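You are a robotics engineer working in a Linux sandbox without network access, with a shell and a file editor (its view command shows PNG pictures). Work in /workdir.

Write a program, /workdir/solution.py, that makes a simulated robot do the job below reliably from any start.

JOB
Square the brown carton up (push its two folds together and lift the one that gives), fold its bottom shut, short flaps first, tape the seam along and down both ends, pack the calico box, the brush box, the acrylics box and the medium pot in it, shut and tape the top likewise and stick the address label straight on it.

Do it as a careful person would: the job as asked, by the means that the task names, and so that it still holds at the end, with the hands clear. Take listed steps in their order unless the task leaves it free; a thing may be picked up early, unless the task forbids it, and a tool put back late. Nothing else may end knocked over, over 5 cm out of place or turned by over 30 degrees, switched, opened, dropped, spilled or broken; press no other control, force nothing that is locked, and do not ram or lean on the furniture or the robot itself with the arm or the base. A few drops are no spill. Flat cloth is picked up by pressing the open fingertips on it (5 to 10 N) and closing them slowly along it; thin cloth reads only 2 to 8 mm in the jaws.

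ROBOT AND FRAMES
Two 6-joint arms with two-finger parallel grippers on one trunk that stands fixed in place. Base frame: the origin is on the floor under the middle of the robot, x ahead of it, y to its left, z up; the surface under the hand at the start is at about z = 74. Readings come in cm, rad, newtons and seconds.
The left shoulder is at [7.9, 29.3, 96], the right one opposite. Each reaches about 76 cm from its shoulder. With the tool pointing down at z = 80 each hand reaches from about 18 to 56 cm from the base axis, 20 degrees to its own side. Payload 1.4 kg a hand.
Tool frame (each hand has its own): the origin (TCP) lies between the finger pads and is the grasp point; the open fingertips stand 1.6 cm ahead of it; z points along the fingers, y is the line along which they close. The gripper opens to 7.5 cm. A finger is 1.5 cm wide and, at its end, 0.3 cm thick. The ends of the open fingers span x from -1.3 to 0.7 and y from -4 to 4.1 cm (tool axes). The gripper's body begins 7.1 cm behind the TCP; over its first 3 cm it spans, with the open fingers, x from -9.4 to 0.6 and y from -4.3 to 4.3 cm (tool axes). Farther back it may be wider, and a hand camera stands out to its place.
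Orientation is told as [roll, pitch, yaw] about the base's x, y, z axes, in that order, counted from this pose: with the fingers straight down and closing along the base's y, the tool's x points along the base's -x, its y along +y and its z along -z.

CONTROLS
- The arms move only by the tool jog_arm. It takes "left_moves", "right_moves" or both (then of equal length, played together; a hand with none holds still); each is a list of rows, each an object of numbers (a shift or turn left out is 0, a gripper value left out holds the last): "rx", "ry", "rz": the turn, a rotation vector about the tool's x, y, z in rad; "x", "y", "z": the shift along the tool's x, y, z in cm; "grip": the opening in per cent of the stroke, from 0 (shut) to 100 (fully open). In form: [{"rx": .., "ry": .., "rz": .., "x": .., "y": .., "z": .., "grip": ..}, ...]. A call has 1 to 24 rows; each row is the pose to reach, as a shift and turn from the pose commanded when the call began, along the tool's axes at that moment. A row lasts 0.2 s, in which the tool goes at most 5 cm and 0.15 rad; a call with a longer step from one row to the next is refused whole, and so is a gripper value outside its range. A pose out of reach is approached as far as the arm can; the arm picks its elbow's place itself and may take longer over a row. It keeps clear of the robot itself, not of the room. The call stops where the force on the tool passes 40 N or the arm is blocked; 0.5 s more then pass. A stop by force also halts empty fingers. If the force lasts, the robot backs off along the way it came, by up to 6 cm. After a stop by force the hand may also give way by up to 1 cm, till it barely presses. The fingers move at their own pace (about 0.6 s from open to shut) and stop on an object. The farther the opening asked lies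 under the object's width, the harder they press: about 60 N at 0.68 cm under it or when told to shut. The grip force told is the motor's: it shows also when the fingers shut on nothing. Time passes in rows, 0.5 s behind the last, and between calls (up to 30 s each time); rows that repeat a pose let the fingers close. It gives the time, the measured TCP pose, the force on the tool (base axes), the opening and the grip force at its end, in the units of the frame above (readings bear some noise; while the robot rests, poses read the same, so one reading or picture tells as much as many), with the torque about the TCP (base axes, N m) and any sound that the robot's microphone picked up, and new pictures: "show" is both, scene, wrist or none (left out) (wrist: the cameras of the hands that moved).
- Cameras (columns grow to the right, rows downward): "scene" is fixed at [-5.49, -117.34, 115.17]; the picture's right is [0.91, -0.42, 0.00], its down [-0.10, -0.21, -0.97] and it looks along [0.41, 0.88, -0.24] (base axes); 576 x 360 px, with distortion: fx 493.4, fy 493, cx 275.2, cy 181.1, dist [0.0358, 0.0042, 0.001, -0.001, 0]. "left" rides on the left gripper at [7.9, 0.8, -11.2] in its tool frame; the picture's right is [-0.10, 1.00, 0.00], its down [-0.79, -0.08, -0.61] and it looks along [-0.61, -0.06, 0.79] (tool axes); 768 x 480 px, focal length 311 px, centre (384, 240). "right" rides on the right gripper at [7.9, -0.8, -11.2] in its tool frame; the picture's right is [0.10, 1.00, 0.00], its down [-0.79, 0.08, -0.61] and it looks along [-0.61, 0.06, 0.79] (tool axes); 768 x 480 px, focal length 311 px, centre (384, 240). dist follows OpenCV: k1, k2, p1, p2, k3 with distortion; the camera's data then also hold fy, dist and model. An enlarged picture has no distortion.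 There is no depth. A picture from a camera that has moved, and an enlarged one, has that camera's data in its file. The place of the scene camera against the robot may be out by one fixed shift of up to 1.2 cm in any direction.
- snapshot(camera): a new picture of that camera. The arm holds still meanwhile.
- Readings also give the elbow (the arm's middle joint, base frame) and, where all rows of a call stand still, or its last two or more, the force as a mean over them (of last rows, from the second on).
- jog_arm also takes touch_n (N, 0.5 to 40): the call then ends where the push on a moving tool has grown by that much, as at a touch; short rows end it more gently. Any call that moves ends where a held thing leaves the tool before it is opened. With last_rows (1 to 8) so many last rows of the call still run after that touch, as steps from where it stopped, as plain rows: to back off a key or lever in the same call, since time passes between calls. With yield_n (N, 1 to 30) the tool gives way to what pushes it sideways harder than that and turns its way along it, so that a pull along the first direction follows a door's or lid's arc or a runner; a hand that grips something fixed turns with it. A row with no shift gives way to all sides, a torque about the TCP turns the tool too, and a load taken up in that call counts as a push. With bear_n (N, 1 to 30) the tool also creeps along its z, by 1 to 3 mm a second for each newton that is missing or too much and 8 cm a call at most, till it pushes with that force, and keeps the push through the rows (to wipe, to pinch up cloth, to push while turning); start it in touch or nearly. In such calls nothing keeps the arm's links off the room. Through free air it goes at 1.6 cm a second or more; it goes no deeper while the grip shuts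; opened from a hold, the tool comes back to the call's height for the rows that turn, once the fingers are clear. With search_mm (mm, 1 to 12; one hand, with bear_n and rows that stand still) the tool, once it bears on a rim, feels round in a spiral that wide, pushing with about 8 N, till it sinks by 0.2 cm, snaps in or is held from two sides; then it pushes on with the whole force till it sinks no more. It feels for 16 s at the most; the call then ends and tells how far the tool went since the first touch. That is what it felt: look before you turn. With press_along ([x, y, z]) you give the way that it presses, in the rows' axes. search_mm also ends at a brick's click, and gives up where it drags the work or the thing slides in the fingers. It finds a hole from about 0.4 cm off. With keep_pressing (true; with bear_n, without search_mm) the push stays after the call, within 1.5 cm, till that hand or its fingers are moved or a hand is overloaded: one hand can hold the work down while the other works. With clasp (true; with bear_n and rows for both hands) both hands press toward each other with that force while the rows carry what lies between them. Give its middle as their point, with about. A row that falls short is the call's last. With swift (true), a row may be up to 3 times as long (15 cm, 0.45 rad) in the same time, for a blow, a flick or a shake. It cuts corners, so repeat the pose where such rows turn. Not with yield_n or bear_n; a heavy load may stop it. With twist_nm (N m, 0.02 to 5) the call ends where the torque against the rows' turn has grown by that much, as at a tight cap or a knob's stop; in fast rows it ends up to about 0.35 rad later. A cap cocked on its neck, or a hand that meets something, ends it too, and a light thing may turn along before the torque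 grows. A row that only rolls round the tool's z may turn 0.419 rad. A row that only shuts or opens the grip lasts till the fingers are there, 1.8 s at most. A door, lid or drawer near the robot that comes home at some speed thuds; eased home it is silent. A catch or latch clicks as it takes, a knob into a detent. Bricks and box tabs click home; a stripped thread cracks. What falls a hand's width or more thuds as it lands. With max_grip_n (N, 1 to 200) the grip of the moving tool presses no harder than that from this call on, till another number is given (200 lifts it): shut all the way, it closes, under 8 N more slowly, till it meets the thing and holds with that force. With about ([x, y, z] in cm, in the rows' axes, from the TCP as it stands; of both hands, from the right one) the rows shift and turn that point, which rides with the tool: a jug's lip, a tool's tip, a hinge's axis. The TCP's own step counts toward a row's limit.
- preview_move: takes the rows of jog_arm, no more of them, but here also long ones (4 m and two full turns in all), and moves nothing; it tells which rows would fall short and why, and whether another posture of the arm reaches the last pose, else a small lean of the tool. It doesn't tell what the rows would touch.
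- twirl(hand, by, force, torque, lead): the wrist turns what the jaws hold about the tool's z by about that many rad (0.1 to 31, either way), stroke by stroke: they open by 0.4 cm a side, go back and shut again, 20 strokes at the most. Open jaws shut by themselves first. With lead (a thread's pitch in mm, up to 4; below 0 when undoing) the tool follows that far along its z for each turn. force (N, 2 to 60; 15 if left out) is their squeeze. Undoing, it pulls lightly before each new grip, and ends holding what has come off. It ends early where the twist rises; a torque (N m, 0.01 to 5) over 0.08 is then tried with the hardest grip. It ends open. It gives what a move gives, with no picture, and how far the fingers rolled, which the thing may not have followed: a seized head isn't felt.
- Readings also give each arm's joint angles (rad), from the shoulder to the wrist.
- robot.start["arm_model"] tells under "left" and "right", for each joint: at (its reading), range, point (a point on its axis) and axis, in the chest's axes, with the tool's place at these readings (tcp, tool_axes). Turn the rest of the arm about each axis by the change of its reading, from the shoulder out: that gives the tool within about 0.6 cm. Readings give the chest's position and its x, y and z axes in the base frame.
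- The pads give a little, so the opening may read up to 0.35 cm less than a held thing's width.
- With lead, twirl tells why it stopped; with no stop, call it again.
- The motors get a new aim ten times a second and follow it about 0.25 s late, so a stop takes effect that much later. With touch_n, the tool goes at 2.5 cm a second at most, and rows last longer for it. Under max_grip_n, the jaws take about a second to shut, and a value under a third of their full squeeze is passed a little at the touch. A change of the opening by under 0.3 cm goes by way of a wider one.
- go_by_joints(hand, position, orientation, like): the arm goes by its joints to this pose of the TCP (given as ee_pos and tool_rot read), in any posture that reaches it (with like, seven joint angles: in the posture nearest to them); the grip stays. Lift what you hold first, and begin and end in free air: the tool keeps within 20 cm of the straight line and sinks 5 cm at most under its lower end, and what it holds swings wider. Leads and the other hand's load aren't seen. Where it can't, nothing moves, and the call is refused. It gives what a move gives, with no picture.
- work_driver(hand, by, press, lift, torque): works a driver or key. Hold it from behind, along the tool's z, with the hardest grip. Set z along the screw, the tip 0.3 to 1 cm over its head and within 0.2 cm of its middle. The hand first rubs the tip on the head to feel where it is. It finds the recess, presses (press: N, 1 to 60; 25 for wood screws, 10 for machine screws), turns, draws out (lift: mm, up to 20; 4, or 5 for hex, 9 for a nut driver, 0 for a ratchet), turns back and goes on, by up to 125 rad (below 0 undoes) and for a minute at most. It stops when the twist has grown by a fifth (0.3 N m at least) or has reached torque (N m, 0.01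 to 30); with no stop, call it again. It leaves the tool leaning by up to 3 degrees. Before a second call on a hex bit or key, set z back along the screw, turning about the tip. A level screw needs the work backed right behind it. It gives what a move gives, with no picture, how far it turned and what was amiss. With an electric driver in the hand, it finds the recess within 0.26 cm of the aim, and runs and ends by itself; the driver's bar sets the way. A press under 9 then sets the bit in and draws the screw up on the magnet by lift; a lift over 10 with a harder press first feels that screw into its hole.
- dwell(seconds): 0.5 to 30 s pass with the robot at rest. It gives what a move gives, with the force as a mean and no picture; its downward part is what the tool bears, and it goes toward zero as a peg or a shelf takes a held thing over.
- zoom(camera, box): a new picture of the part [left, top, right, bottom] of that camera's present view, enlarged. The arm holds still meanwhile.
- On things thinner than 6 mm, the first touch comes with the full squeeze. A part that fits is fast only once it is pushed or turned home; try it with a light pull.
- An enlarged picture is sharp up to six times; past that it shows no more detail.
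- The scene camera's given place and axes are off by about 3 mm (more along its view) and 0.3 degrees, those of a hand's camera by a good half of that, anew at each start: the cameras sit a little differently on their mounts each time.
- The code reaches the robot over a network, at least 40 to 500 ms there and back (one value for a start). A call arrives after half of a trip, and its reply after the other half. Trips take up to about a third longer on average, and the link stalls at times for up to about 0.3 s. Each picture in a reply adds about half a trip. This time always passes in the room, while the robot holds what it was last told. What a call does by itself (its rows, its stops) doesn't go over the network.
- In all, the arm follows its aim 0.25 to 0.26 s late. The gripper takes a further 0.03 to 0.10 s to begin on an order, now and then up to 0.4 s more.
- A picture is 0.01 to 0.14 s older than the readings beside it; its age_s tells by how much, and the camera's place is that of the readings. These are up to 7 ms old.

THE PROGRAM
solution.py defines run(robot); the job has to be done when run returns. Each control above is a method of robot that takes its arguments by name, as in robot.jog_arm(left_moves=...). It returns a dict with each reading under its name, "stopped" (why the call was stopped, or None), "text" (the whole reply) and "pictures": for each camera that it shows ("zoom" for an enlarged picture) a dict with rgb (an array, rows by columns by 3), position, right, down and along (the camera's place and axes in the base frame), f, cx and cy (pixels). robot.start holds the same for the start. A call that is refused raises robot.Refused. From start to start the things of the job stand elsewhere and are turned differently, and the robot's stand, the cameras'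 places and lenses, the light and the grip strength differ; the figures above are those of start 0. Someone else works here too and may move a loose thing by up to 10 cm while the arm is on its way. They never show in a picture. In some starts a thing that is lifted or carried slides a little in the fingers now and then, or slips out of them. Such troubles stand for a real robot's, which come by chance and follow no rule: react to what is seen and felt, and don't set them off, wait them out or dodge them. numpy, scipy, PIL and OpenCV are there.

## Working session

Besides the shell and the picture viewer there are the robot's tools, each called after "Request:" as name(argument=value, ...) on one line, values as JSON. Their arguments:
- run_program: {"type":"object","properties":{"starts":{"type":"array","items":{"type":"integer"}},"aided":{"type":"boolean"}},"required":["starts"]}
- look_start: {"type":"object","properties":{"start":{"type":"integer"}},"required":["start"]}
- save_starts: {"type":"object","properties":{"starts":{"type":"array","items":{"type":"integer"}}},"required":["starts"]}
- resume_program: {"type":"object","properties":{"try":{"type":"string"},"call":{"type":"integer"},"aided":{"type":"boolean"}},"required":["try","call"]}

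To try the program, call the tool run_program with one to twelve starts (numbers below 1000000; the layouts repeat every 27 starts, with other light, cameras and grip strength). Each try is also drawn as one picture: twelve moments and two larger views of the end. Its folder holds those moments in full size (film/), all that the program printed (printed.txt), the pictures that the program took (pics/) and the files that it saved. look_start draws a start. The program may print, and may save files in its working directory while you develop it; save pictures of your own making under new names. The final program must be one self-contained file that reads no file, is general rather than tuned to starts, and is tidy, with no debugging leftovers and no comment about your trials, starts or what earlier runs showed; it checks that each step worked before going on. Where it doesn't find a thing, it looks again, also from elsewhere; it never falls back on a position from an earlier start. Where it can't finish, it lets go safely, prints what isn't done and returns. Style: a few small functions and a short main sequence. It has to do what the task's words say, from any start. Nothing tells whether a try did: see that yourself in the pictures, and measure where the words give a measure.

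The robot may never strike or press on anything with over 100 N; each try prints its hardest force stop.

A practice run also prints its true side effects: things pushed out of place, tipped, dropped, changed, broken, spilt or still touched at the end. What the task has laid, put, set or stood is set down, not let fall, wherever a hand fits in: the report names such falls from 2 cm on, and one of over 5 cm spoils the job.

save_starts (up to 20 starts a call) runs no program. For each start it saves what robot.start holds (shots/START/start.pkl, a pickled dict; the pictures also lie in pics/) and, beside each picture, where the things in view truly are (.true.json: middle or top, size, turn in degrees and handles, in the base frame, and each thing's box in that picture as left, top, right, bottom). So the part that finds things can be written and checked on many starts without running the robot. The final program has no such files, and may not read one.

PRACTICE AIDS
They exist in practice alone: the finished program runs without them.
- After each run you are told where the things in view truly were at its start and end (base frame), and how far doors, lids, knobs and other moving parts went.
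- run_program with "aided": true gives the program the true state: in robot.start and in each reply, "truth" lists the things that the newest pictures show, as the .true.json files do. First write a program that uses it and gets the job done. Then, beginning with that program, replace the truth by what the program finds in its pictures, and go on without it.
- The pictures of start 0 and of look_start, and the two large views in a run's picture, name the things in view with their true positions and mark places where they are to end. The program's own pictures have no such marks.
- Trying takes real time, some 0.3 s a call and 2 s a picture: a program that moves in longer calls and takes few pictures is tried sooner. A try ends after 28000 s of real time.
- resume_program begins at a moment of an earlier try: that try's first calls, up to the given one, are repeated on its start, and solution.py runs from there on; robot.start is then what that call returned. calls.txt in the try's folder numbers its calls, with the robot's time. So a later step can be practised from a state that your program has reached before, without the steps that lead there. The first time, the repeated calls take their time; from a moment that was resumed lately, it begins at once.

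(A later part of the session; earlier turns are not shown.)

```bash
cd /workdir && cat src/h_close.py
```

```text
# ---------------------------------------------------------------- folding and taping

def on_flap(side, angle, up, along=0.0, out=0.35):
    """A point by a flap, from the middle of the carton's mouth."""
    hinge = shift(7.5) if side % 2 else shift(11, 0, -0.4)
    return apply(turn('z', 90 * side) @ hinge @ turn('y', -angle), [out, along, up])


def edge_at(point, bearing, dip, back=0.0):
    """The fingers' straight edge on a point, so far back from their tips."""
    return hand_at(point, toward(bearing, dip), -UP, EDGE - back * UP)


def astride(side, angle, x, up, bearing, dip, out=0.17):
    """The jaws on both faces of a long flap."""
    sign = 2 - side
    return shift(y=7.5 * sign) @ turn('x', sign * angle) @ edge_at([x, sign * out, up], bearing, dip)


def pressing(K, side, angle, along, out=0.5, force=None):
    """The right fingertips, nearly upright, on a flap, and their push against its spring."""
    T = hand_at(on_flap(side, angle, 5.5 - side / 5, along, out), toward(70, 82), [-1, -0.5, 0], EDGE)
    return K @ T, against(K, side, angle, force) * (out < 1)


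def against(K, side, angle, force=None):
    return (force or np.interp(angle, [0, 20, 90], [0, 4, 5.5])) * K[:3, :3] @ toward(90 * side + 180, angle)


def fold_short_flaps(bench):
    """Fold both short flaps and hold them, with the left jaws astride the right long flap."""
    rig, K = bench.rig, bench.carton.mouth

    def near(angle):
        point = on_flap(NEAR, angle, np.interp(angle, [50, 90], [5.5, 4.5]), 7, 0.6)
        return K @ edge_at(point, 5, 30), against(K, NEAR, angle)
    bench.travel(near(-25)[0], pressing(K, FAR, -25, -3)[0], jaws=(7.5, 0))
    rig.settle(*HANDS, tries=1)
    rig.move(*in_step(*((near(a), pressing(K, FAR, min(a, 70), -3)) for a in range(-5, 96, 10))), speed=6); say('short','l','r')
    steps = [(50, -3, 1), (30, -3, 2), (30, 3.5, 2), (32, 3.5, 1)] + [(a, 3.5) for a in range(47, 98, 10)]
    rig.move(right=[pressing(K, FAR, *step) for step in steps], speed=8); say('far','l','r')


def roll_right_flap(bench):
    """Roll the right long flap over with the left jaws; let go, it leans over the short ones and keeps them down."""
    rig, K = bench.rig, bench.carton.mouth

    def roll(angle, press=0):
        up, bearing, out = (np.interp(angle, [30, 70], ends) for ends in ([-0.2, 1.2], [8, 22], [-0.15, -0.45]))
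        return K @ astride(RIGHT, angle, -6.5, up, bearing, 30, out), -press * UP
    rig.move([roll(0, 5), roll(0, 4)], speed=4, grips=dict(left=[7.5, 1.7]), hold=2); say('shut','l')
    rig.move([roll(a, 4) for a in range(10, 76, 5)], speed=7, hold=6); say('roll','l')
    rig.move([roll(70)] + [K @ astride(RIGHT, 40, x, 3.5, 5, 25) for x in (-7.5, -14)], speed=8,
             grips=dict(left=[1.7, 2, 3.2, 3.2])); say('off','l','r')
    rig.move(right=[pressing(K, FAR, 90, 3.5, out) for out in (1, 8)], speed=10); say('free')
    bench.carton.flaps[:] = 85, 0, 85, 33


def held_shut(bench, arm, flaps):
    """Check that a hand's fingertips rest on the right long flap, and that this lies level."""
    bench.carton.flaps[:] = flaps
    bench.locate(bench.carton)
    tip = apply(inv(bench.carton.mouth) @ arm.pose, EDGE); print('   tip',_v(tip))
    require(np.all(np.abs(tip - [0, -3.2, 0.35]) < [10, 3.7, 1]), 'the flaps are not held shut')


def crease_left_flap(bench):
    """Bend the left long flap over in a pinch, so that it stays half shut."""
    rig, K = bench.rig, bench.carton.mouth

    def pinch(angle, x=-7.5):
        return K @ astride(LEFT, angle, x, 4.5, 0, 20)
    bench.travel(pinch(0, -14.5), jaws=(5, None))
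    rig.move(pinch(0), speed=10)
    rig.grip(25, left=0); say(f'pinch {rig.left.width}','l')
    require(rig.left.width > 0.1, 'the long flap is not between the fingers')
    rig.move([pinch(a) for a in range(5, 76, 5)], speed=8, hold=9); say('75','l','r')
    rig.move([pinch(a) for a in range(70, 34, -5)], speed=8, grips=dict(left=[0.8, 1.5, 4]))
    rig.move([pinch(35, -14), shift(z=6) @ K @ astride(LEFT, 10, -14, 5, -20, 15)], hold=0)
    bench.carton.flaps[LEFT] = 40


def bar_long_flaps(bench):
    """Press the left long flap shut with the left fingers laid across both, and take the right hand off."""
    rig, K = bench.rig, bench.carton.mouth

    def bar(angle, press=0, above=0):
        bearing = np.interp(angle, [35, 80], [-50, -72])
        return K @ edge_at(on_flap(LEFT, angle, 7.5) + above * UP, bearing, 8, 2.4), -press * UP
    bench.travel(bar(33, 0, 3)[0], jaws=(1, None))
    rig.move([bar(33, 0, 1), bar(45)] + [bar(a, 5 + 3 * (a > 70)) for a in range(50, 91, 10)], speed=6); say('90','l','r')
    rig.move(right=lift_off(rig.right, 4))


def fold_long_flaps(bench):
    """Fold both long flaps shut; the left hand stays on them."""
    rig, carton, K = bench.rig, bench.carton, bench.carton.mouth
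    require(carton.flaps[[FAR, NEAR]].min() > 65, 'the short flaps do not stay down')
    bench.visit(rig.right, pressing(K, RIGHT, 38, 5.5, 2.2)[0], 0)
    rig.move(right=[pressing(K, RIGHT, a, 5.5, force=a / 8) for a in (65, 75, 85, 90)], speed=6); say('first','r')
    held_shut(bench, rig.right, (90, carton.flaps[LEFT], 90, 90))
    if carton.flaps[LEFT] < 25:
        crease_left_flap(bench)
    bar_long_flaps(bench)
    held_shut(bench, rig.left, 90)


def swivel_needed(bench, place):
    """By how much the tape gun has to be turned at a place for the right hand to reach its handle."""
    gun = bench.gun
    for by in sorted(range(-72, 73, 8), key=abs):
        if bench.holds(gun, on_table(*gun.swivelled(place, by)), [bench.rig.right], gun.styles()):
            return by + 15 * np.sign(by)
    raise Unfinished('the tape gun is out of reach')


def swivel_gun(bench, by):
    """Turn the tape gun where it lies, with the fingertips at the end of its handle."""
    rig, gun, side = bench.rig, bench.gun, np.sign(by)

    def peg(share, off, z):
        point = apply(on_table(*gun.swivelled(gun.values, share * by)), [-13, side * off - 1.7, z])
        outward = heading(point - rig.right.base)
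        return hand_at(point, toward(outward, 48), toward(outward - 90 * side, 0))
    bench.visit(rig.right, peg(0, 4.8, 7), 0)
    rig.move(right=[peg(0, 4.8, 3), *(peg(s, 2, 3) for s in np.linspace(0, 1, 5)), peg(1, 4.8, 3), peg(1, 4.8, 7)], speed=7)
    gun.values = gun.swivelled(gun.values, by)
    bench.locate(gun)


def ready_gun(bench):
    """Lay the tape gun so that the right hand can take it the way that it tapes; gives that grasp."""
    gun, arm = bench.gun, bench.rig.right
    grasp, kept = gun.grasp(180, 0, 20), [space((-12, 21, -20, 8), at=bench.stand)] + bench.others(gun)
    if arm.ik(bench.locate(gun) @ grasp)[1] < -0.03:
        if by := swivel_needed(bench, gun.values):
            swivel_gun(bench, by)
        places = bench.places(gun, (58, -50, 48), range(-12, 25, 6), kept)
        require(carry(bench, gun, (place for place in places if reaches(arm, on_table(*place) @ grasp))),
                'the tape gun cannot be laid ready')
    return grasp


def take_gun(bench):
    """Take the tape gun for taping, and see how it sits in the hand."""
    gun, arm = bench.gun, bench.rig.right
    for _ in range(3):
        grasp = ready_gun(bench)
        with contextlib.suppress(Unfinished):
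            take(bench, gun, arm, grasp)
            gun.find([bench.rig.look('right')], 2)
            return arm.hold(gun, inv(gun.pose) @ arm.pose)
    raise Unfinished('the tape gun cannot be taken')


def put_gun_back(bench):
    gun, place = bench.gun, bench.gun_place
    if np.any(np.greater(gap(bench.locate(gun), on_table(*place)), (2.5, 12))):
        by = swivel_needed(bench, place)
        carry(bench, gun, bench.places(gun, gun.swivelled(place, by), (0, -8, 8), bench.others(gun), 0.5))
        if by:
            swivel_gun(bench, wrap(place[2] - gun.values[2]))
    require(np.all(np.less(gap(gun.pose, on_table(*place)), (4, 22))), 'the tape gun is not back in its place')


class Roller:
    """Leads the roller of the held tape gun: x runs along the seam, z is the height over it."""

    def __init__(self, bench):
        self.rig, self.arm, self.grasp = bench.rig, bench.rig.right, bench.rig.right.grasp
        self.K = bench.carton.mouth @ shift(z=0.35)
        self.arm.tip = apply(inv(self.grasp), Gun.ROLLER)

    @property
    def place(self):
        return apply(inv(self.K) @ self.arm.pose, self.arm.tip)[::2]

    def stage(self, x, z, tilt, push_x=0.0, push_z=0.0):
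        away = np.interp(x, [-12.3, -10.5], [8, 0])   # from the left elbow
        T = self.K @ shift(x, 0, z) @ turn('x', 90 + away) @ turn('z', tilt - 90) @ shift(*-Gun.ROLLER)
        return T @ self.grasp, self.K[:3, :3] @ [push_x, 0, push_z]

    def roll(self, *steps, braced=False, speed=3, hold=0):
        """Take the roller through steps; a bracing left hand pushes back."""
        way, left = [self.stage(*step) for step in steps], self.rig.left
        brace = [(left.fk(left.goal), left.push * UP - [0.6, 0.6, 0] * push) for _, push in way]
        self.rig.move(brace if braced else None, way, speed=speed, hold=hold); say(_v(steps[-1]),'r')
        return self.place

    def roll_to(self, x, z, tilt, push_x=0.0, push_z=0.0, **options):
        """Bring the roller to a place, making up for the soft arm's lag."""
        aim, pressed = np.array([x, z], float), np.abs([push_x, push_z]) > 1
        for _ in range(4):
            lag = (x, z) - self.roll((*aim, tilt, push_x, push_z), hold=1, **options)
            require(np.abs(lag * pressed).max() < 2, 'the tape gun ran off the carton')
            if np.abs(lag * ~pressed).max() < 0.5:
                break
            aim += 0.6 * lag * ~pressed
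        return self.place

    def up_far_end(self):
        self.roll((17, -5, 10), (14.5, -5, 8), speed=10)
        self.roll((12.6, -5, 5))
        wall = self.roll_to(12.7, -5, 5, -5, braced=True)[0]
        self.roll_to(wall, -0.8, 5, -5, braced=True)
        self.roll((wall, -0.8, 5), (wall, 2.4, 2), braced=True)
        self.K = self.K @ shift(wall - 12.65)

    def along_seam(self):
        self.roll_to(9.6, 2.3, 0)
        x, top = self.roll((9.7, 1, 0), hold=2)
        top = self.roll((x, top, 0, -0.3, -7), hold=2)[1]
        top = self.roll_to(5.7, top, 10, -0.5, -7)[1]
        self.rig.move(lift_off(self.rig.left, 4) + [self.K @ edge_at([0, 9, 3], -68, 33)])
        for x, tilt in ((-2, 25), (-7.5, 38), (-9.6, 42)):
            top = self.roll_to(x, top, tilt, -0.8, -7.5, speed=4)[1]
        return top

    def down_near_end(self, top):
        brace = self.K @ edge_at([1, 4.5, 0], -62, 37)
        self.roll((*self.place, 42), (-11.5, top + 0.3, 45), (-13.5, top - 0.8, 47))
        self.rig.move([shift(z=2) @ brace, brace, (brace, -11.5 * UP)], speed=8); say('brace','l')
        self.roll_to(-13.5, -1.4, 47)
        wall = self.roll((-12.3, -1.4, 47), hold=2)[0]
        wall = self.roll_to(wall, -1.4, 47, 6, braced=True)[0]
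        self.roll_to(wall, -5.6, 47, 6, braced=True); shot('down',self.K[:3,3],18)
        self.roll((wall, -5.3, 47, 2), (wall - 0.4, -5.3, 28, 2), (wall - 2.4, -5, 28), braced=True, speed=4)


def run_tape(bench):
    """Roll the tape up the far end, along the seam and down the near end, and cut it there."""
    rig, arm, roller = bench.rig, bench.rig.right, Roller(bench)
    rig.move(right=lift_off(arm, 6), speed=10)
    clear = arm.posture(shift(z=15) @ arm.fk(arm.goal)) * [1, 1, 1, 1, 1, 0] - [0.2, 0, 0, 0, 0, 0]
    rig.swing(right=clear, hold=0)
    rig.swing(right=roller.stage(24, 4, 10)[0], hold=0)
    with contextlib.suppress(Unfinished):
        roller.up_far_end()
        roller.down_near_end(roller.along_seam())
    x, z = roller.place
    rig.move(lift_off(rig.left, 5), [(arm.pose, FREE), roller.stage(1.08 * x, 6, 20 - 0.7 * x)], speed=10)
    bench.travel(PARK['left'])
    roller.roll((16, 6, 25), (24, 4, 10), speed=18)
    rig.swing(right=clear, hold=0)
    rig.swing(right=shift(z=6) @ bench.gun.pose @ roller.grasp, over=19.5, hold=0)
    require(arm.load, 'the tape gun slipped out of the fingers')


def shows_tape(view, K, x, z):
    """Whether the card on both sides of the seam has another colour than the card beside it."""
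    pixels = view.project(apply(K, lattice([x], (-1, 1, -4.2, 4.2), [z + 0.35])))
    colours = tint(np.array([cv2.getRectSubPix(view.rgb, (3, 3), pixel).mean((0, 1)) for pixel in pixels]))
    G.setdefault('con',[]).append(np.linalg.norm(colours[:2, :2] - colours[2:, :2], axis=1).min())
    return np.linalg.norm(colours[:2, :2] - colours[2:, :2], axis=1).min() > 0.07


def taped(bench):
    """Look at the seam and at both ends; tells whether all marks on them are under tape."""
    rig, carton = bench.rig, bench.carton
    bench.locate(carton)
    K = carton.mouth
    marks = [shows_tape(bench.view, K, x, 0) for x in np.linspace(-9.8, 9.8, 12)]
    for arm, x, bearing, distance in ((rig.right, 17, 115, 28), (rig.left, -11, -8, 35)):
        view = bench.look_at(arm, apply(K, [x, 0, -3]), distance, 40, carton.values[2] + bearing); view.info = 'carton', carton.values.copy(), carton.stance, True; keep('end',view)
        marks += [shows_tape(view, K, 11.35 * arm.side, z) for z in (-1.7, -3.2, -4.7)]
    print('tape',_v(np.array(G.pop('con'))*100,0))
    return all(marks) or G.get('dry')


def close_carton(bench, stance):
    """Stand the carton with an open end up, fold that shut and tape it."""
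    stand_carton(bench, stance); checkpoint(f'stand{stance}')
    ready_gun(bench)
    if bench.carton.flaps[[FAR, NEAR]].min() < 65:
        fold_short_flaps(bench)
        roll_right_flap(bench)
        bench.locate(bench.carton, bench.carton.forms()[1:2])
        stand_carton(bench, stance)
    fold_long_flaps(bench); checkpoint(f'fold{stance}')
    take_gun(bench)
    run_tape(bench)
    put_down(bench, bench.rig.right, bench.gun.values)
    require(taped(bench), 'the tape does not cover the seam and both ends')
```

```bash
cd /workdir && cat src/i_pack.py src/j_main.py src/z_dev.py exp/common.py; cat go mk dryall show
```

```text
# ---------------------------------------------------------------- packing and labelling

def packing_style(bench, thing, T, y):
    """How the right hand can grasp a thing at a pose so that both fit into the carton, or None."""
    styles = {(bearing, along, lean, side): abs(lean) / 20 for bearing, along, lean, side in thing.styles()
              if -20 <= lean <= 10 and abs(0.19 * lean + along) < 2 - thing.size[0] / 35 * (along != 0) and side * y >= 0}
    return next((style for cost, _, style in bench.holds(thing, T, [bench.rig.right], styles) if cost < 2.5), None)


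def lower_in(bench, lean, y, z):
    """Set the held thing down in the carton, so far from its middle and so high."""
    rig, carton, arm, thing = bench.rig, bench.carton, bench.rig.right, bench.rig.right.load

    def inside(y, z):
        return carton.pose @ shift(0, y, z) @ thing.grasp(0, -0.19 * lean, lean, 2.6 * y)
    rig.swing(right=inside(0, 19.5), over=19.5)
    bench.locate(carton); print('inhand',thing.name[:3],lean,inhand(thing))
    rig.move(right=inside(0, 18.5), speed=6)
    rig.settle('right', tries=1)
    rig.move(right=[inside(0, 7.5), inside(y, 7), inside(y, z - 0.2)], speed=9); say('in','r')
    require(arm.pose[2, 3] < inside(y, 9.4 - thing.size[2])[2, 3], f'the {thing.name} does not go in')
    let_go(rig, arm, 1)
    bench.things.remove(thing)
    rig.move(right=[inside(0, 10), inside(0, 18)]); say('out'); shot('out',cams='r')


def seen_inside(bench, thing):
    """Whether a thing's colour shows in the open carton."""
    view = bench.look_at(bench.rig.right, bench.carton.pose[:3, 3], 38, 90, bench.carton.values[2])
    return chart([view], thing.colours, bench.carton.pose @ shift(-10, -7, 4), (20, 14), 1)[0].sum() > 5


def bring_near(bench, thing, y):
    """Lay a thing where the right hand can take it; other goods make way if they have to."""
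    wish = np.r_[apply(on_table(*bench.stand), [-20, 7, 0])[:2], 30]
    others = [other for other in bench.others(thing) if other in bench.goods]
    others.sort(key=lambda other: -np.linalg.norm(other.values[:2] - wish[:2]))
    while not carry(bench, thing, (
            place for place in bench.places(thing, wish, range(-180, 180, 20), bench.others(thing), 2, reach=12)
            if all(packing_style(bench, thing, shift(d, d) @ on_table(*place), y) for d in (0.6, -0.6)))):
        require(others, f'the {thing.name} cannot be brought near')
        set_aside(bench, others.pop(), [relay(bench)])


def pack(bench, thing, y, z):
    """Put a thing in the carton with the right hand."""
    if not packing_style(bench, thing, bench.locate(thing), y):
        bring_near(bench, thing, y)
    style = packing_style(bench, thing, thing.pose, y); print('style',thing.name[:3],style and _v(style),thing.values)
    require(style, f'the {thing.name} is out of reach')
    take(bench, thing, bench.rig.right, thing.grasp(*style))
    lower_in(bench, style[2], y, z)


def pack_goods(bench):
    """Pack the goods in two stacks: the brush box on the calico box, the pot on the acrylics box."""
    for thing, y, z in zip(bench.goods, (-3.7, -3.7, 3.2, 3.2), (0.75, 4.35, 0.75, 4.15)):
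        if thing in bench.things and thing.lost and seen_inside(bench, thing):
            bench.things.remove(thing)
        if thing in bench.things:
            stand_carton(bench, UPRIGHT)
            pack(bench, thing, y, z)
    bench.locate(bench.carton)


def label_grasp(bench):
    """The hand's pose on the label's free end, as straight and as level as reach and room allow."""
    B = bench.label.pose @ shift(-3.1, 0, 7.45)
    for dip, bearing, side in sorted(lattice(range(15, 36, 4), range(-80, 1, 10), (90, -90)),
                                     key=lambda way: way @ [1, -0.5, -0.1]):
        grasp = hand_at(FREE, toward(bearing, dip), toward(bearing + side, 0))
        path = [B @ shift(*step) @ grasp for step in (-5 * toward(bearing, 0), FREE, (-8, 0, 1))]
        if all(bench.rig.left.ik(T)[1] > 0.02 and bench.clearance(apply(T, hull(3)), bench.label) > 1.2 for T in path):
            return grasp, bearing
    raise Unfinished('the label is out of reach')


def peel_label(bench):
    """Pinch the label's free end and draw it off its feeder; gives the hand's pose on it."""
    rig = bench.rig
    B = bench.locate(bench.label) @ shift(-3.1, 0, 7.45)
    grasp, bearing = label_grasp(bench)
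    bench.visit(rig.left, B @ shift(*-5 * toward(bearing, 0)) @ grasp, 3)
    rig.settle('left')
    rig.move(B @ grasp, speed=4, hold=2)
    rig.grip(10, left=0); say(f'pinch {bearing}','l'); shot('pinch',cams='l')
    rig.move([B @ shift(x, 0, z) @ grasp for x, z in ((-3, 0.3), (-8, 1), (-9, 8))], speed=4); shot('peeled',cams='l')
    return grasp


def stick_label(bench):
    """Lay the label on the left long flap, far end first, and dab it down."""
    rig, grasp = bench.rig, peel_label(bench)
    K = bench.carton.mouth @ shift(0, 4.3, 0.35)

    def held(x, z):
        return K @ shift(x, 0, z) @ turn('y', 18) @ grasp

    def dab(x, z, press=0):
        return K @ hand_at([x, 0, z], toward(120, 50), -UP), -press * UP
    rig.swing(held(-0.8, 5.5), dab(8, 4)[0], over=K[2, 3] - TABLE + 8, grips=dict(right=0))
    rig.settle(*HANDS)
    rig.move([held(-1, 4.5), held(-1.9, 3), held(-2.3, 2), held(-2.4, 1)], speed=3); shot('low',K[:3,3],14)
    rig.move(right=[dab(3, 2), dab(3, 0.3), dab(3, 0.3, 6)], speed=6)
    rig.move(held(-2.4, 1.6), grips=dict(left=1.6), hold=2)
    rig.move([held(-2.4, 1.6) @ shift(z=-back) for back in (2.5, 7)], speed=4)
    for x in (0, -3, 3):
        rig.move(right=[(rig.right.fk(rig.right.goal), FREE), shift(z=1.5) @ rig.right.fk(rig.right.goal),
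                        dab(x, 1.8), dab(x, 0.3), dab(x, 0.3, 7)], speed=8, hold=2)
    rig.move(right=[dab(3, 0.3), dab(3, 4)])
    check_label(bench)


def check_label(bench):
    """Check that the label lies straight on the carton's top."""
    C = bench.locate(bench.carton)
    label = Thing('stuck label', ['white'], [block((-4.5, 4.5), (-3, 3), (10.25, 10.35))],
                  values=(*apply(C, [0, 4.3, 0])[:2], bench.carton.values[2]))
    if not label.find([bench.view], 6):
        bench.locate(label)
    print('label',_v((inv(C)@label.pose)[:2,3]),round(wrap(label.values[2]-bench.carton.values[2],180),1))
    require(abs(wrap(label.values[2] - bench.carton.values[2], 180)) < 8, 'the label is askew')


# ---------------------------------------------------------------- the job

JOB = {'make room': make_room,
       'square the carton up': square_up,
       'fold and tape its bottom': lambda bench: close_carton(bench, BOTTOM_UP),
       'turn it over': lambda bench: stand_carton(bench, UPRIGHT),
       'pack the goods': pack_goods,
       'fold and tape its top': lambda bench: close_carton(bench, UPRIGHT),
       'stick the label on': stick_label}


def persevere(bench, step):
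    """Do a step; after a mishap, free the hands, look again and go on. Tells whether it got done."""
    for attempt in range(6):
        try:
            if attempt:
                bench.locate(bench.carton, bench.carton.forms(), looks=2)
            step(bench)
            return True
        except Unfinished as mishap:
            print(f'Mishap: {mishap}.'); note_mishap()
            free_hands(bench)
    return False


def run(robot):
    undone = list(JOB)
    try:
        bench = Bench(Rig(robot))
        while undone and persevere(bench, JOB[undone[0]]):
            undone.pop(0)
        if not persevere(bench, put_gun_back):
            undone.append('put the tape gun back')
        bench.travel(**PARK)
    except (Unfinished, robot.Refused) as trouble:
        print(f'Stopped: {trouble}.')
    print(f'Not done: {", ".join(undone)}.' if undone else 'The carton is packed, taped and labelled.')


# ================================================================ DEV HARNESS
import pickle, os, traceback, time
np.set_printoptions(precision=1, suppress=True, linewidth=220)
_out = None
def print(*a):
    global _out
    if _out is None: _out = open('out.txt', 'a')
    _out.write(' '.join(str(x) for x in a) + '\n'); _out.flush()
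class Rec:
    def __init__(s, robot, n=0):
        s.__dict__.update(r=robot, n=n, start=robot.start, Refused=robot.Refused, truth={}, t=robot.start.get('time', 0), log=[], fresh=set())
        s.note(robot.start)
    def note(s, r):
        s.fresh = set()
        for t in r.get('truth', []):
            k = t['name'].replace('brown carton ', ''); s.truth[k] = t; s.fresh.add(k)
        s.t = r.get('time', s.t)
    def __getattr__(s, k):
        if k.startswith('__'): raise AttributeError(k)
        def call(**kw):
            s.n += 1
            r = getattr(s.r, k)(**kw); s.note(r)
            s.log.append((s.n, k, {a: b for a, b in r.items() if a not in ('pictures', 'text')}))
            extra = [l for l in r.get('text', '').split('\n') if not l.startswith(('time', 'left_', 'right_', 'chest', 'left joints', 'right joints', 'stops so')) and 'it has an f' not in l and l]
            extra = [re.sub('; the commanded.*|, approached as far as the arm can| .the readings are.*|the arm w(as|ould) ', '', l) for l in extra if not l.startswith('stopped in') or 'left the tool' not in l]
            if extra and k != 'snapshot': print(f'   [{s.n}] !!', ' / '.join(extra)[:200])
            return r
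        return call
G = {}
def _v(a, k=1): return ','.join(f'{x:.{k}f}' for x in a).replace('-0.0', '0').replace('0.', '.') if np.abs(a).max() < 10 else ','.join(f'{x:.{k}f}' for x in a)
def state():
    R = G['rec']; T = R.truth; b = G['S'].get('bench'); o = ''
    f = lambda k: f"{T[k]['now']:.0f}" if k in R.fresh else '?'
    if not T or not b: return o
    tv = true_values(b.carton)
    if tv is not None: o += f"C{_v(apply(inv(b.carton.pose), [*tv[:2], 0])[:2])} y{wrap(tv[2] - b.carton.values[2]):.0f} "
    if 'brown carton' in R.fresh: o += f"t{T['brown carton']['tilt']} "
    o += 'W' + f('left wall' if 'left wall' in R.fresh else 'right wall')
    e = {1: 'bottom', 3: 'top'}.get(b.carton.stance)
    if e: o += ' F ' + ' '.join(f(f'{k} {e} flap') for k in (('right', 'back', 'left', 'front') if e != 'top' else ('right', 'front', 'left', 'back')))
    return o
def say(tag, *hands):
    R = G['rec']; rig = G['rig']; o = f'[{R.n}] {tag}'
    for h in hands:
        a = rig.arms[{'l': 'left', 'r': 'right'}.get(h, h)]; g = a.fk(a.goal)
        b = G['S'].get('bench'); C = b.carton.pose[:3, :3] if b else np.eye(3)
        o += f" {h[0]} d{_v((apply(a.pose, a.tip) - apply(g, a.tip)) @ C)} F{_v(a.felt() @ C, 0)}"
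    st = state(); a, _, b = st.partition('W'); print(o, '|', a.replace(' t90 ', '').replace(' t0 ', ''), 'W' + b if b != G.get('lastW') else ''); G['lastW'] = b
def shot(tag, at=None, r=22, cams=()):
    R = G['rec']
    if at is not None:
        v = G['scene']; u = v.project(at); s = r * v.K[0, 0] / np.linalg.norm(np.array(at) - v.T[:3, 3]); s = min(s, 287)
        x, y = np.clip(u[0], s, 576 - s), np.clip(u[1], s / 1.6, 360 - s / 1.6)
        p = R.zoom(camera='scene', box=[float(b) for b in (x - s, y - s / 1.6, x + s, y + s / 1.6)])['pictures']['zoom']
        keep(tag + '_s', View(p))
    for c in cams: keep(tag + '_' + c[0], G['rig'].look({'l': 'left', 'r': 'right', 's': 'scene'}.get(c, c)))
def keep(tag, view):
    R = G['rec']; os.makedirs('v', exist_ok=True)
    cv2.imwrite(f'v/{R.n:03d}_{tag}.jpg', view.rgb[:, :, ::-1], [1, 95])
    d = dict(view.__dict__); d['arm'] = None; d['hand'] = view.arm.hand if view.arm else None; d['truth'] = {k: R.truth[k] for k in R.fresh}
    d['poses'] = {h: a.pose for h, a in G['rig'].arms.items()}; d['joints'] = {h: a.joints for h, a in G['rig'].arms.items()}; d['widths'] = {h: a.width for h, a in G['rig'].arms.items()}
    d['rgb'] = cv2.imencode('.png', view.rgb)[1]; d['free'] = cv2.imencode('.png', view.free)[1]
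    d = {k: v for k, v in d.items() if not k.startswith('_')}
    pickle.dump(d, open(f'v/{R.n:03d}_{tag}.pkl', 'wb'))
class _P(pickle.Pickler):
    def persistent_id(s, o):
        if o is G['rig']: return 'rig'
        if isinstance(o, type) and globals().get(o.__name__) is o and o.__module__ == Thing.__module__: return o.__name__
class _U(pickle.Unpickler):
    def persistent_load(s, k): return G.get('rig') if k == 'rig' else globals()[k]
def checkpoint(name):
    import io
    R = G['rec']; rig = G['rig']; b = io.BytesIO(); _P(b).dump(G['S'])
    if any(a.load for a in rig.arms.values()): return
    pickle.dump(dict(n=R.n, arms={h: a.__dict__ for h, a in rig.arms.items()}, S=b.getvalue(), truth=R.truth, start=G['start'], name=name), open(f'ck_{name}.pkl', 'wb'))
    print(f'== checkpoint {name} at call {R.n}, {R.t:.0f} s, real {time.time()-G["t0"]:.0f}')
def true_values(th):
    R = G['rec']; T = R.truth; k = {'stuck label': 'address label', 'tape gun': 'red tape gun', 'carton': 'brown carton'}.get(th.name, th.name)
    if th.name != 'carton':
        if k not in R.fresh: return None
        return np.r_[T[k]['centre'][:2], th.values[2] + wrap(T[k]['yaw'] + 90 * ('label' in k) - th.values[2], th.symmetry)]
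    for a, b in (('left wall', 'right wall'),):
        if a in R.fresh and b in R.fresh:
            p, q = np.array(T[a]['centre']), np.array(T[b]['centre'])
            return np.r_[(p + q)[:2] / 2, heading(q - p), T[a]['now']]
def _hook(cls):
    f = cls.find
    def find(th, views, reach, *a):
        k = dict(flaps=getattr(th, 'stance', 0) % 2)
        if G.get('dry') and len(views) < 8: return True
        t = time.process_time(); ok = f(th, views, reach, *a); tv = true_values(th)
        if len(views) < 8: views[-1].info = th.name, th.values.copy(), getattr(th, 'stance', ''), ok; keep('f' + th.name[:3], views[-1])
        if len(views) < 8 or not ok: print(f"[{G['rec'].n}] find {th.name[:6]} {'' if ok else 'FAILED'} s{G['support']:.2f} {_v(th.values[:4])} {_v(th.values[4:8], 0) if k.get('flaps') else ''}", '' if tv is None else f'err {_v(th.values[:len(tv)] - tv)}', state().split('W')[-1] if k.get('flaps') else '')
        return ok
    cls.find = find
_hook(Thing); _hook(Carton)
def _accept(th, fits, f=Thing.accept): G['support'] = max(s for v, s in fits); return f(th, fits)
Thing.accept = _accept
def _survey(rig, f=survey):
    V = f(rig)
    for i, v in enumerate(V): keep(f'sv{i:02d}', v)
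    return V
survey = _survey
def _check(arm, f=Arm.check_load):
    if not G.get('dry'): f(arm)
Arm.check_load = _check
class Abort(Exception): pass
def note_mishap():
    import sys
    e = sys.exc_info()[1]; print(f"   at [{G['rec'].n}]", '>'.join(f.name for f in traceback.extract_tb(e.__traceback__)[1:] if f.name not in ('<lambda>', 'require', 'run_joints', 'play')))
    shot('mishap', [45, -15, 80], 40); G['mis'] = G.get('mis', 0) + 1
    if G['mis'] > G.get('patience', 2) or G.get('dry'): raise Abort()
def run(robot):
    import io, glob
    G['t0'] = time.time(); cv2.setNumThreads(1); ck = None
    if RESUME:
        cks = [pickle.load(open(f, 'rb')) for f in glob.glob(RESUME)]
        ck = min(cks, key=lambda c: sum(np.abs(c['arms'][h]['motors'] - np.delete(robot.start[h + '_joint angles'], 2)).sum() for h in HANDS) + abs(c['start']['pictures']['scene']['f'] - robot.start.get('pictures', {}).get('scene', c['start']['pictures']['scene'])['f']))
    G['rec'] = R = Rec(robot, ck['n'] if ck else 0)
    G['start'] = R.start = ck['start'] if ck else robot.start
    G['rig'] = rig = Rig(R); G['scene'] = View(R.start['pictures']['scene']); G['S'] = {}
    if ck:
        for h, d in ck['arms'].items(): rig.arms[h].__dict__.update(d)
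        R.truth = {**ck['truth'], **R.truth}; G['S'] = _U(io.BytesIO(ck['S'])).load(); G['from'] = ck['name']
    try:
        experiment(rig, G['S'])
    except Exception as e:
        print('EXC', repr(e), ' > '.join(f'{f.name}:{f.lineno}' for f in traceback.extract_tb(e.__traceback__)[1:]))
    print(f'end {R.n} calls {R.t:.0f} s real {time.time()-G["t0"]:.0f} cpu {time.process_time():.0f}')
    pickle.dump(R.log, open('log.pkl', 'wb'))
def TR(k): return G['rec'].truth[k]
def flat_frame():
    # origin: on the table under the front wall's middle; x away from the robot, y to the left
    t=TR('front bottom flap'); c=np.array(TR('brown carton')['centre']); p=np.array(TR('back wall')['pivot'])
    y=unit((c-p)*[1,1,0]); return pose([c[0],c[1],74],np.c_[np.cross(y,[0,0,1]),y,[0,0,1]])
def tipF(arm,F,own=TIP): return apply(inv(F)@arm.pose,own).round(2).tolist()
def cam_at(arm,eye,target):
    best=None
    for a in range(0,360,20):
        z=unit(np.subtract(target,eye)); x=unit(np.cross(z,[np.cos(np.radians(a)),np.sin(np.radians(a)),0]))
        T=pose(eye,np.c_[x,np.cross(z,x),z])@turn('x',-24)@inv(arm.camera); q,room=arm.ik(T)
        low=apply(T,[[0,4,1.6],[0,-4,1.6],[-9.4,5,-7],[-9.4,-5,-7]])
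        if low[:,2].min()<82: room-=5
        if best is None or room>best[0]: best=room,T
    print('room',best[0]); return best[1]
def zoomw(tag,arm,at,s=112):
    v=View(G['start']['pictures'][arm.hand],arm); u=v.project(at); u=np.clip(u,[s,s/1.6],[768-s,480-s/1.6])
    p=G['rec'].zoom(camera=arm.hand,box=[float(b) for b in (u[0]-s,u[1]-s/1.6,u[0]+s,u[1]+s/1.6)])['pictures']['zoom']; keep(tag,View(p,arm))
def spit(c,psi): return shift(*c)@turn('z',psi)@turn('y',90)   # z along the axis, x down
def truthK(end='bottom'):
    T=G['rec'].truth; R=G['rec']
    p={k:np.array(T[f'{k} {end} flap']['pivot']) for k in('left','right','front','back')}; stale=[k for k in p if f'{k} {end} flap' not in R.fresh]
    if stale: print('stale',stale)
    c=(p['left']+p['right'])/2; h=wrap(heading(p['right']-p['left'])+45,180)-45; print('C',c,round(h)); return shift(*c[:2],74)@turn('z',h)
dirn=lambda h,p:(turn('z',h)@turn('y',p))[:3,0]
def onflap(a,r,o): s,c=np.sin(np.radians(a)),np.cos(np.radians(a)); return -r*s+o*c, r*c+o*s
ROLLER=np.array([14.15,-5.05,2.75])
def gunC(x,z,th,y=0): return shift(x,y,z)@turn('y',-th)@pose([0,0,0],np.array([[0,0,-1],[1,0,0],[0,-1,0]]).T)@shift(*-ROLLER)
def gun_truth(): t=TR('red tape gun'); return shift(*t['centre'][:2],74)@turn('z',t['yaw'])
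def others():
    R=G['rec']
    for k in R.fresh:
        if 'tape' in k: print('   ',k,{a:b for a,b in R.truth[k].items() if a not in('name','box')})
def roller(C,held):
    R=G['rig'].right; T=inv(C)@R.pose@held; p=apply(T,ROLLER); x=T[:3,0]; z=T[:3,2]
    return f'roller {p} th {np.degrees(np.arctan2(x[0],-x[2])):.0f} axis yaw {np.degrees(np.arcsin(z[0])):.0f} tilt {np.degrees(np.arcsin(z[2])):.0f} felt {R.felt()@C[:3,:3]}'
def inhand(th,h='right'):
    R=G['rec']
    if th.name not in R.fresh: return '?'
    t=R.truth[th.name]; return _v(apply(inv(G['rig'].arms[h].pose),t['centre']))+f" tilt {t['tilt']}"
def rest_of_close(bench):
    take_gun(bench); run_tape(bench); put_down(bench, bench.rig.right, bench.gun.values); require(taped(bench), 'tape')
def steps(rig,S,upto='end'):
    names=['cal','room','square','bottom','over','pack','top','label','back','end']; F=[None,*JOB.values(),put_gun_back,lambda b:b.travel(**PARK)]
    at=G.get('from')
    if at is None: S['bench']=Bench(rig); checkpoint('cal'); at='cal'
    b=S['bench']
    if at in('fold1','fold3'):
        i=names.index({'fold1':'bottom','fold3':'top'}[at]); todo=[rest_of_close]; F[i]=lambda b,f=F[i]:(todo.pop() if todo else f)(b)
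    at={'stand1':'square','fold1':'square','stand3':'pack','fold3':'pack'}.get(at,at)
    for i in range(names.index(at)+1,names.index(upto)+1):
        if not persevere(b,F[i]): return print('GAVE UP',names[i])
        checkpoint(names[i])
#!/bin/bash
# usage: ./go upto [checkpoint [nodry]]
cd /workdir; echo "def experiment(rig,S): steps(rig,S,'$1')" > exp/go.py; shift; ./mk exp/go.py "$@"
#!/bin/bash
# usage: ./mk exp/file.py [checkpoint.pkl]
cd /workdir
{ echo "import os; os.environ['OPENBLAS_NUM_THREADS']='1'"; cat $(ls src/[a-y]_*.py) src/z_dev.py exp/common.py $1; if [ -n "$2" ]; then echo "RESUME='/workdir/$2'"; else echo "RESUME=None"; fi; } > solution.py
python3 -m py_compile solution.py; date +%T
[ -n "$2" ] && [ -z "$3" ] && python3 tools/dry.py
true
#!/bin/bash
# ./dryall starts... : dry runs, two at a time, worst value per kind of message
cd /workdir; mkdir -p tmp/d; rm -f tmp/d/*
printf '%s\n' "$@" | xargs -P2 -I{} sh -c 'python3 tools/dry.py {} > tmp/d/{}.txt 2>&1'
python3 - <<'P'
import glob,re,collections
D=collections.defaultdict(dict)
for f in sorted(glob.glob('/workdir/tmp/d/*.txt'),key=lambda f:int(f.split('/')[-1][:-4])):
    s=f.split('/')[-1][:-4]
    for l in open(f):
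        l=l.strip()
        if l.startswith(('##','style','end ')): continue
        m=re.match(r'lean (\w+):\d+ (\w+) ([\d.]+)cm (\d+)deg',l)
        if m: k=f'lean {m[1]} {m[2]}'; D[k][s]=min(D[k].get(s,(0,'')),(-int(m[4]),'' if m[3]=='0.0' else m[3]+'cm')); continue
        m=re.match(r'([\w>]+) \d+ (.*)',l)
        if not m or l.startswith('at'): print(s,l); continue
        for p in m[2].split('; '):
            w=p.split()
            if w[0]=='limit': k,v=f'{m[1]} limit {w[1]} {w[2]}',(-float(w[3]),'')
            else: k,v=f"{m[1].replace('>travel>swing','>T').replace('persevere>','')} {w[0]}",(float(w[1]),w[2])
            D[k][s]=min(D[k].get(s,(9,'')),v)
for k,d in D.items():
    o=sorted(d.items(),key=lambda t:t[1]); print(k,f'n={len(d)}:',', '.join(f'{s}: {v[0]} {v[1]}' for s,v in o[:3]))
P
#!/bin/bash
# usage: ./show [cols] [width] [glob]  : montage of the last run's views + its log
cd /workdir; n=$(ls -d runs/* | tail -1 | cut -d_ -f1); date +%T
for d in ${n}_*; do echo "## $d"; cat $d/out.txt; done
python3 -c "import cv2,numpy;cv2.imwrite('tmp/a.png',numpy.zeros((20,20),'uint8'))"; f=$(ls ${n}_*/v/${3:-*}.jpg 2>/dev/null); [ -n "$f" ] && python3 tools/mont.py tmp/a.png ${1:-3} ${2:-512} $f
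```

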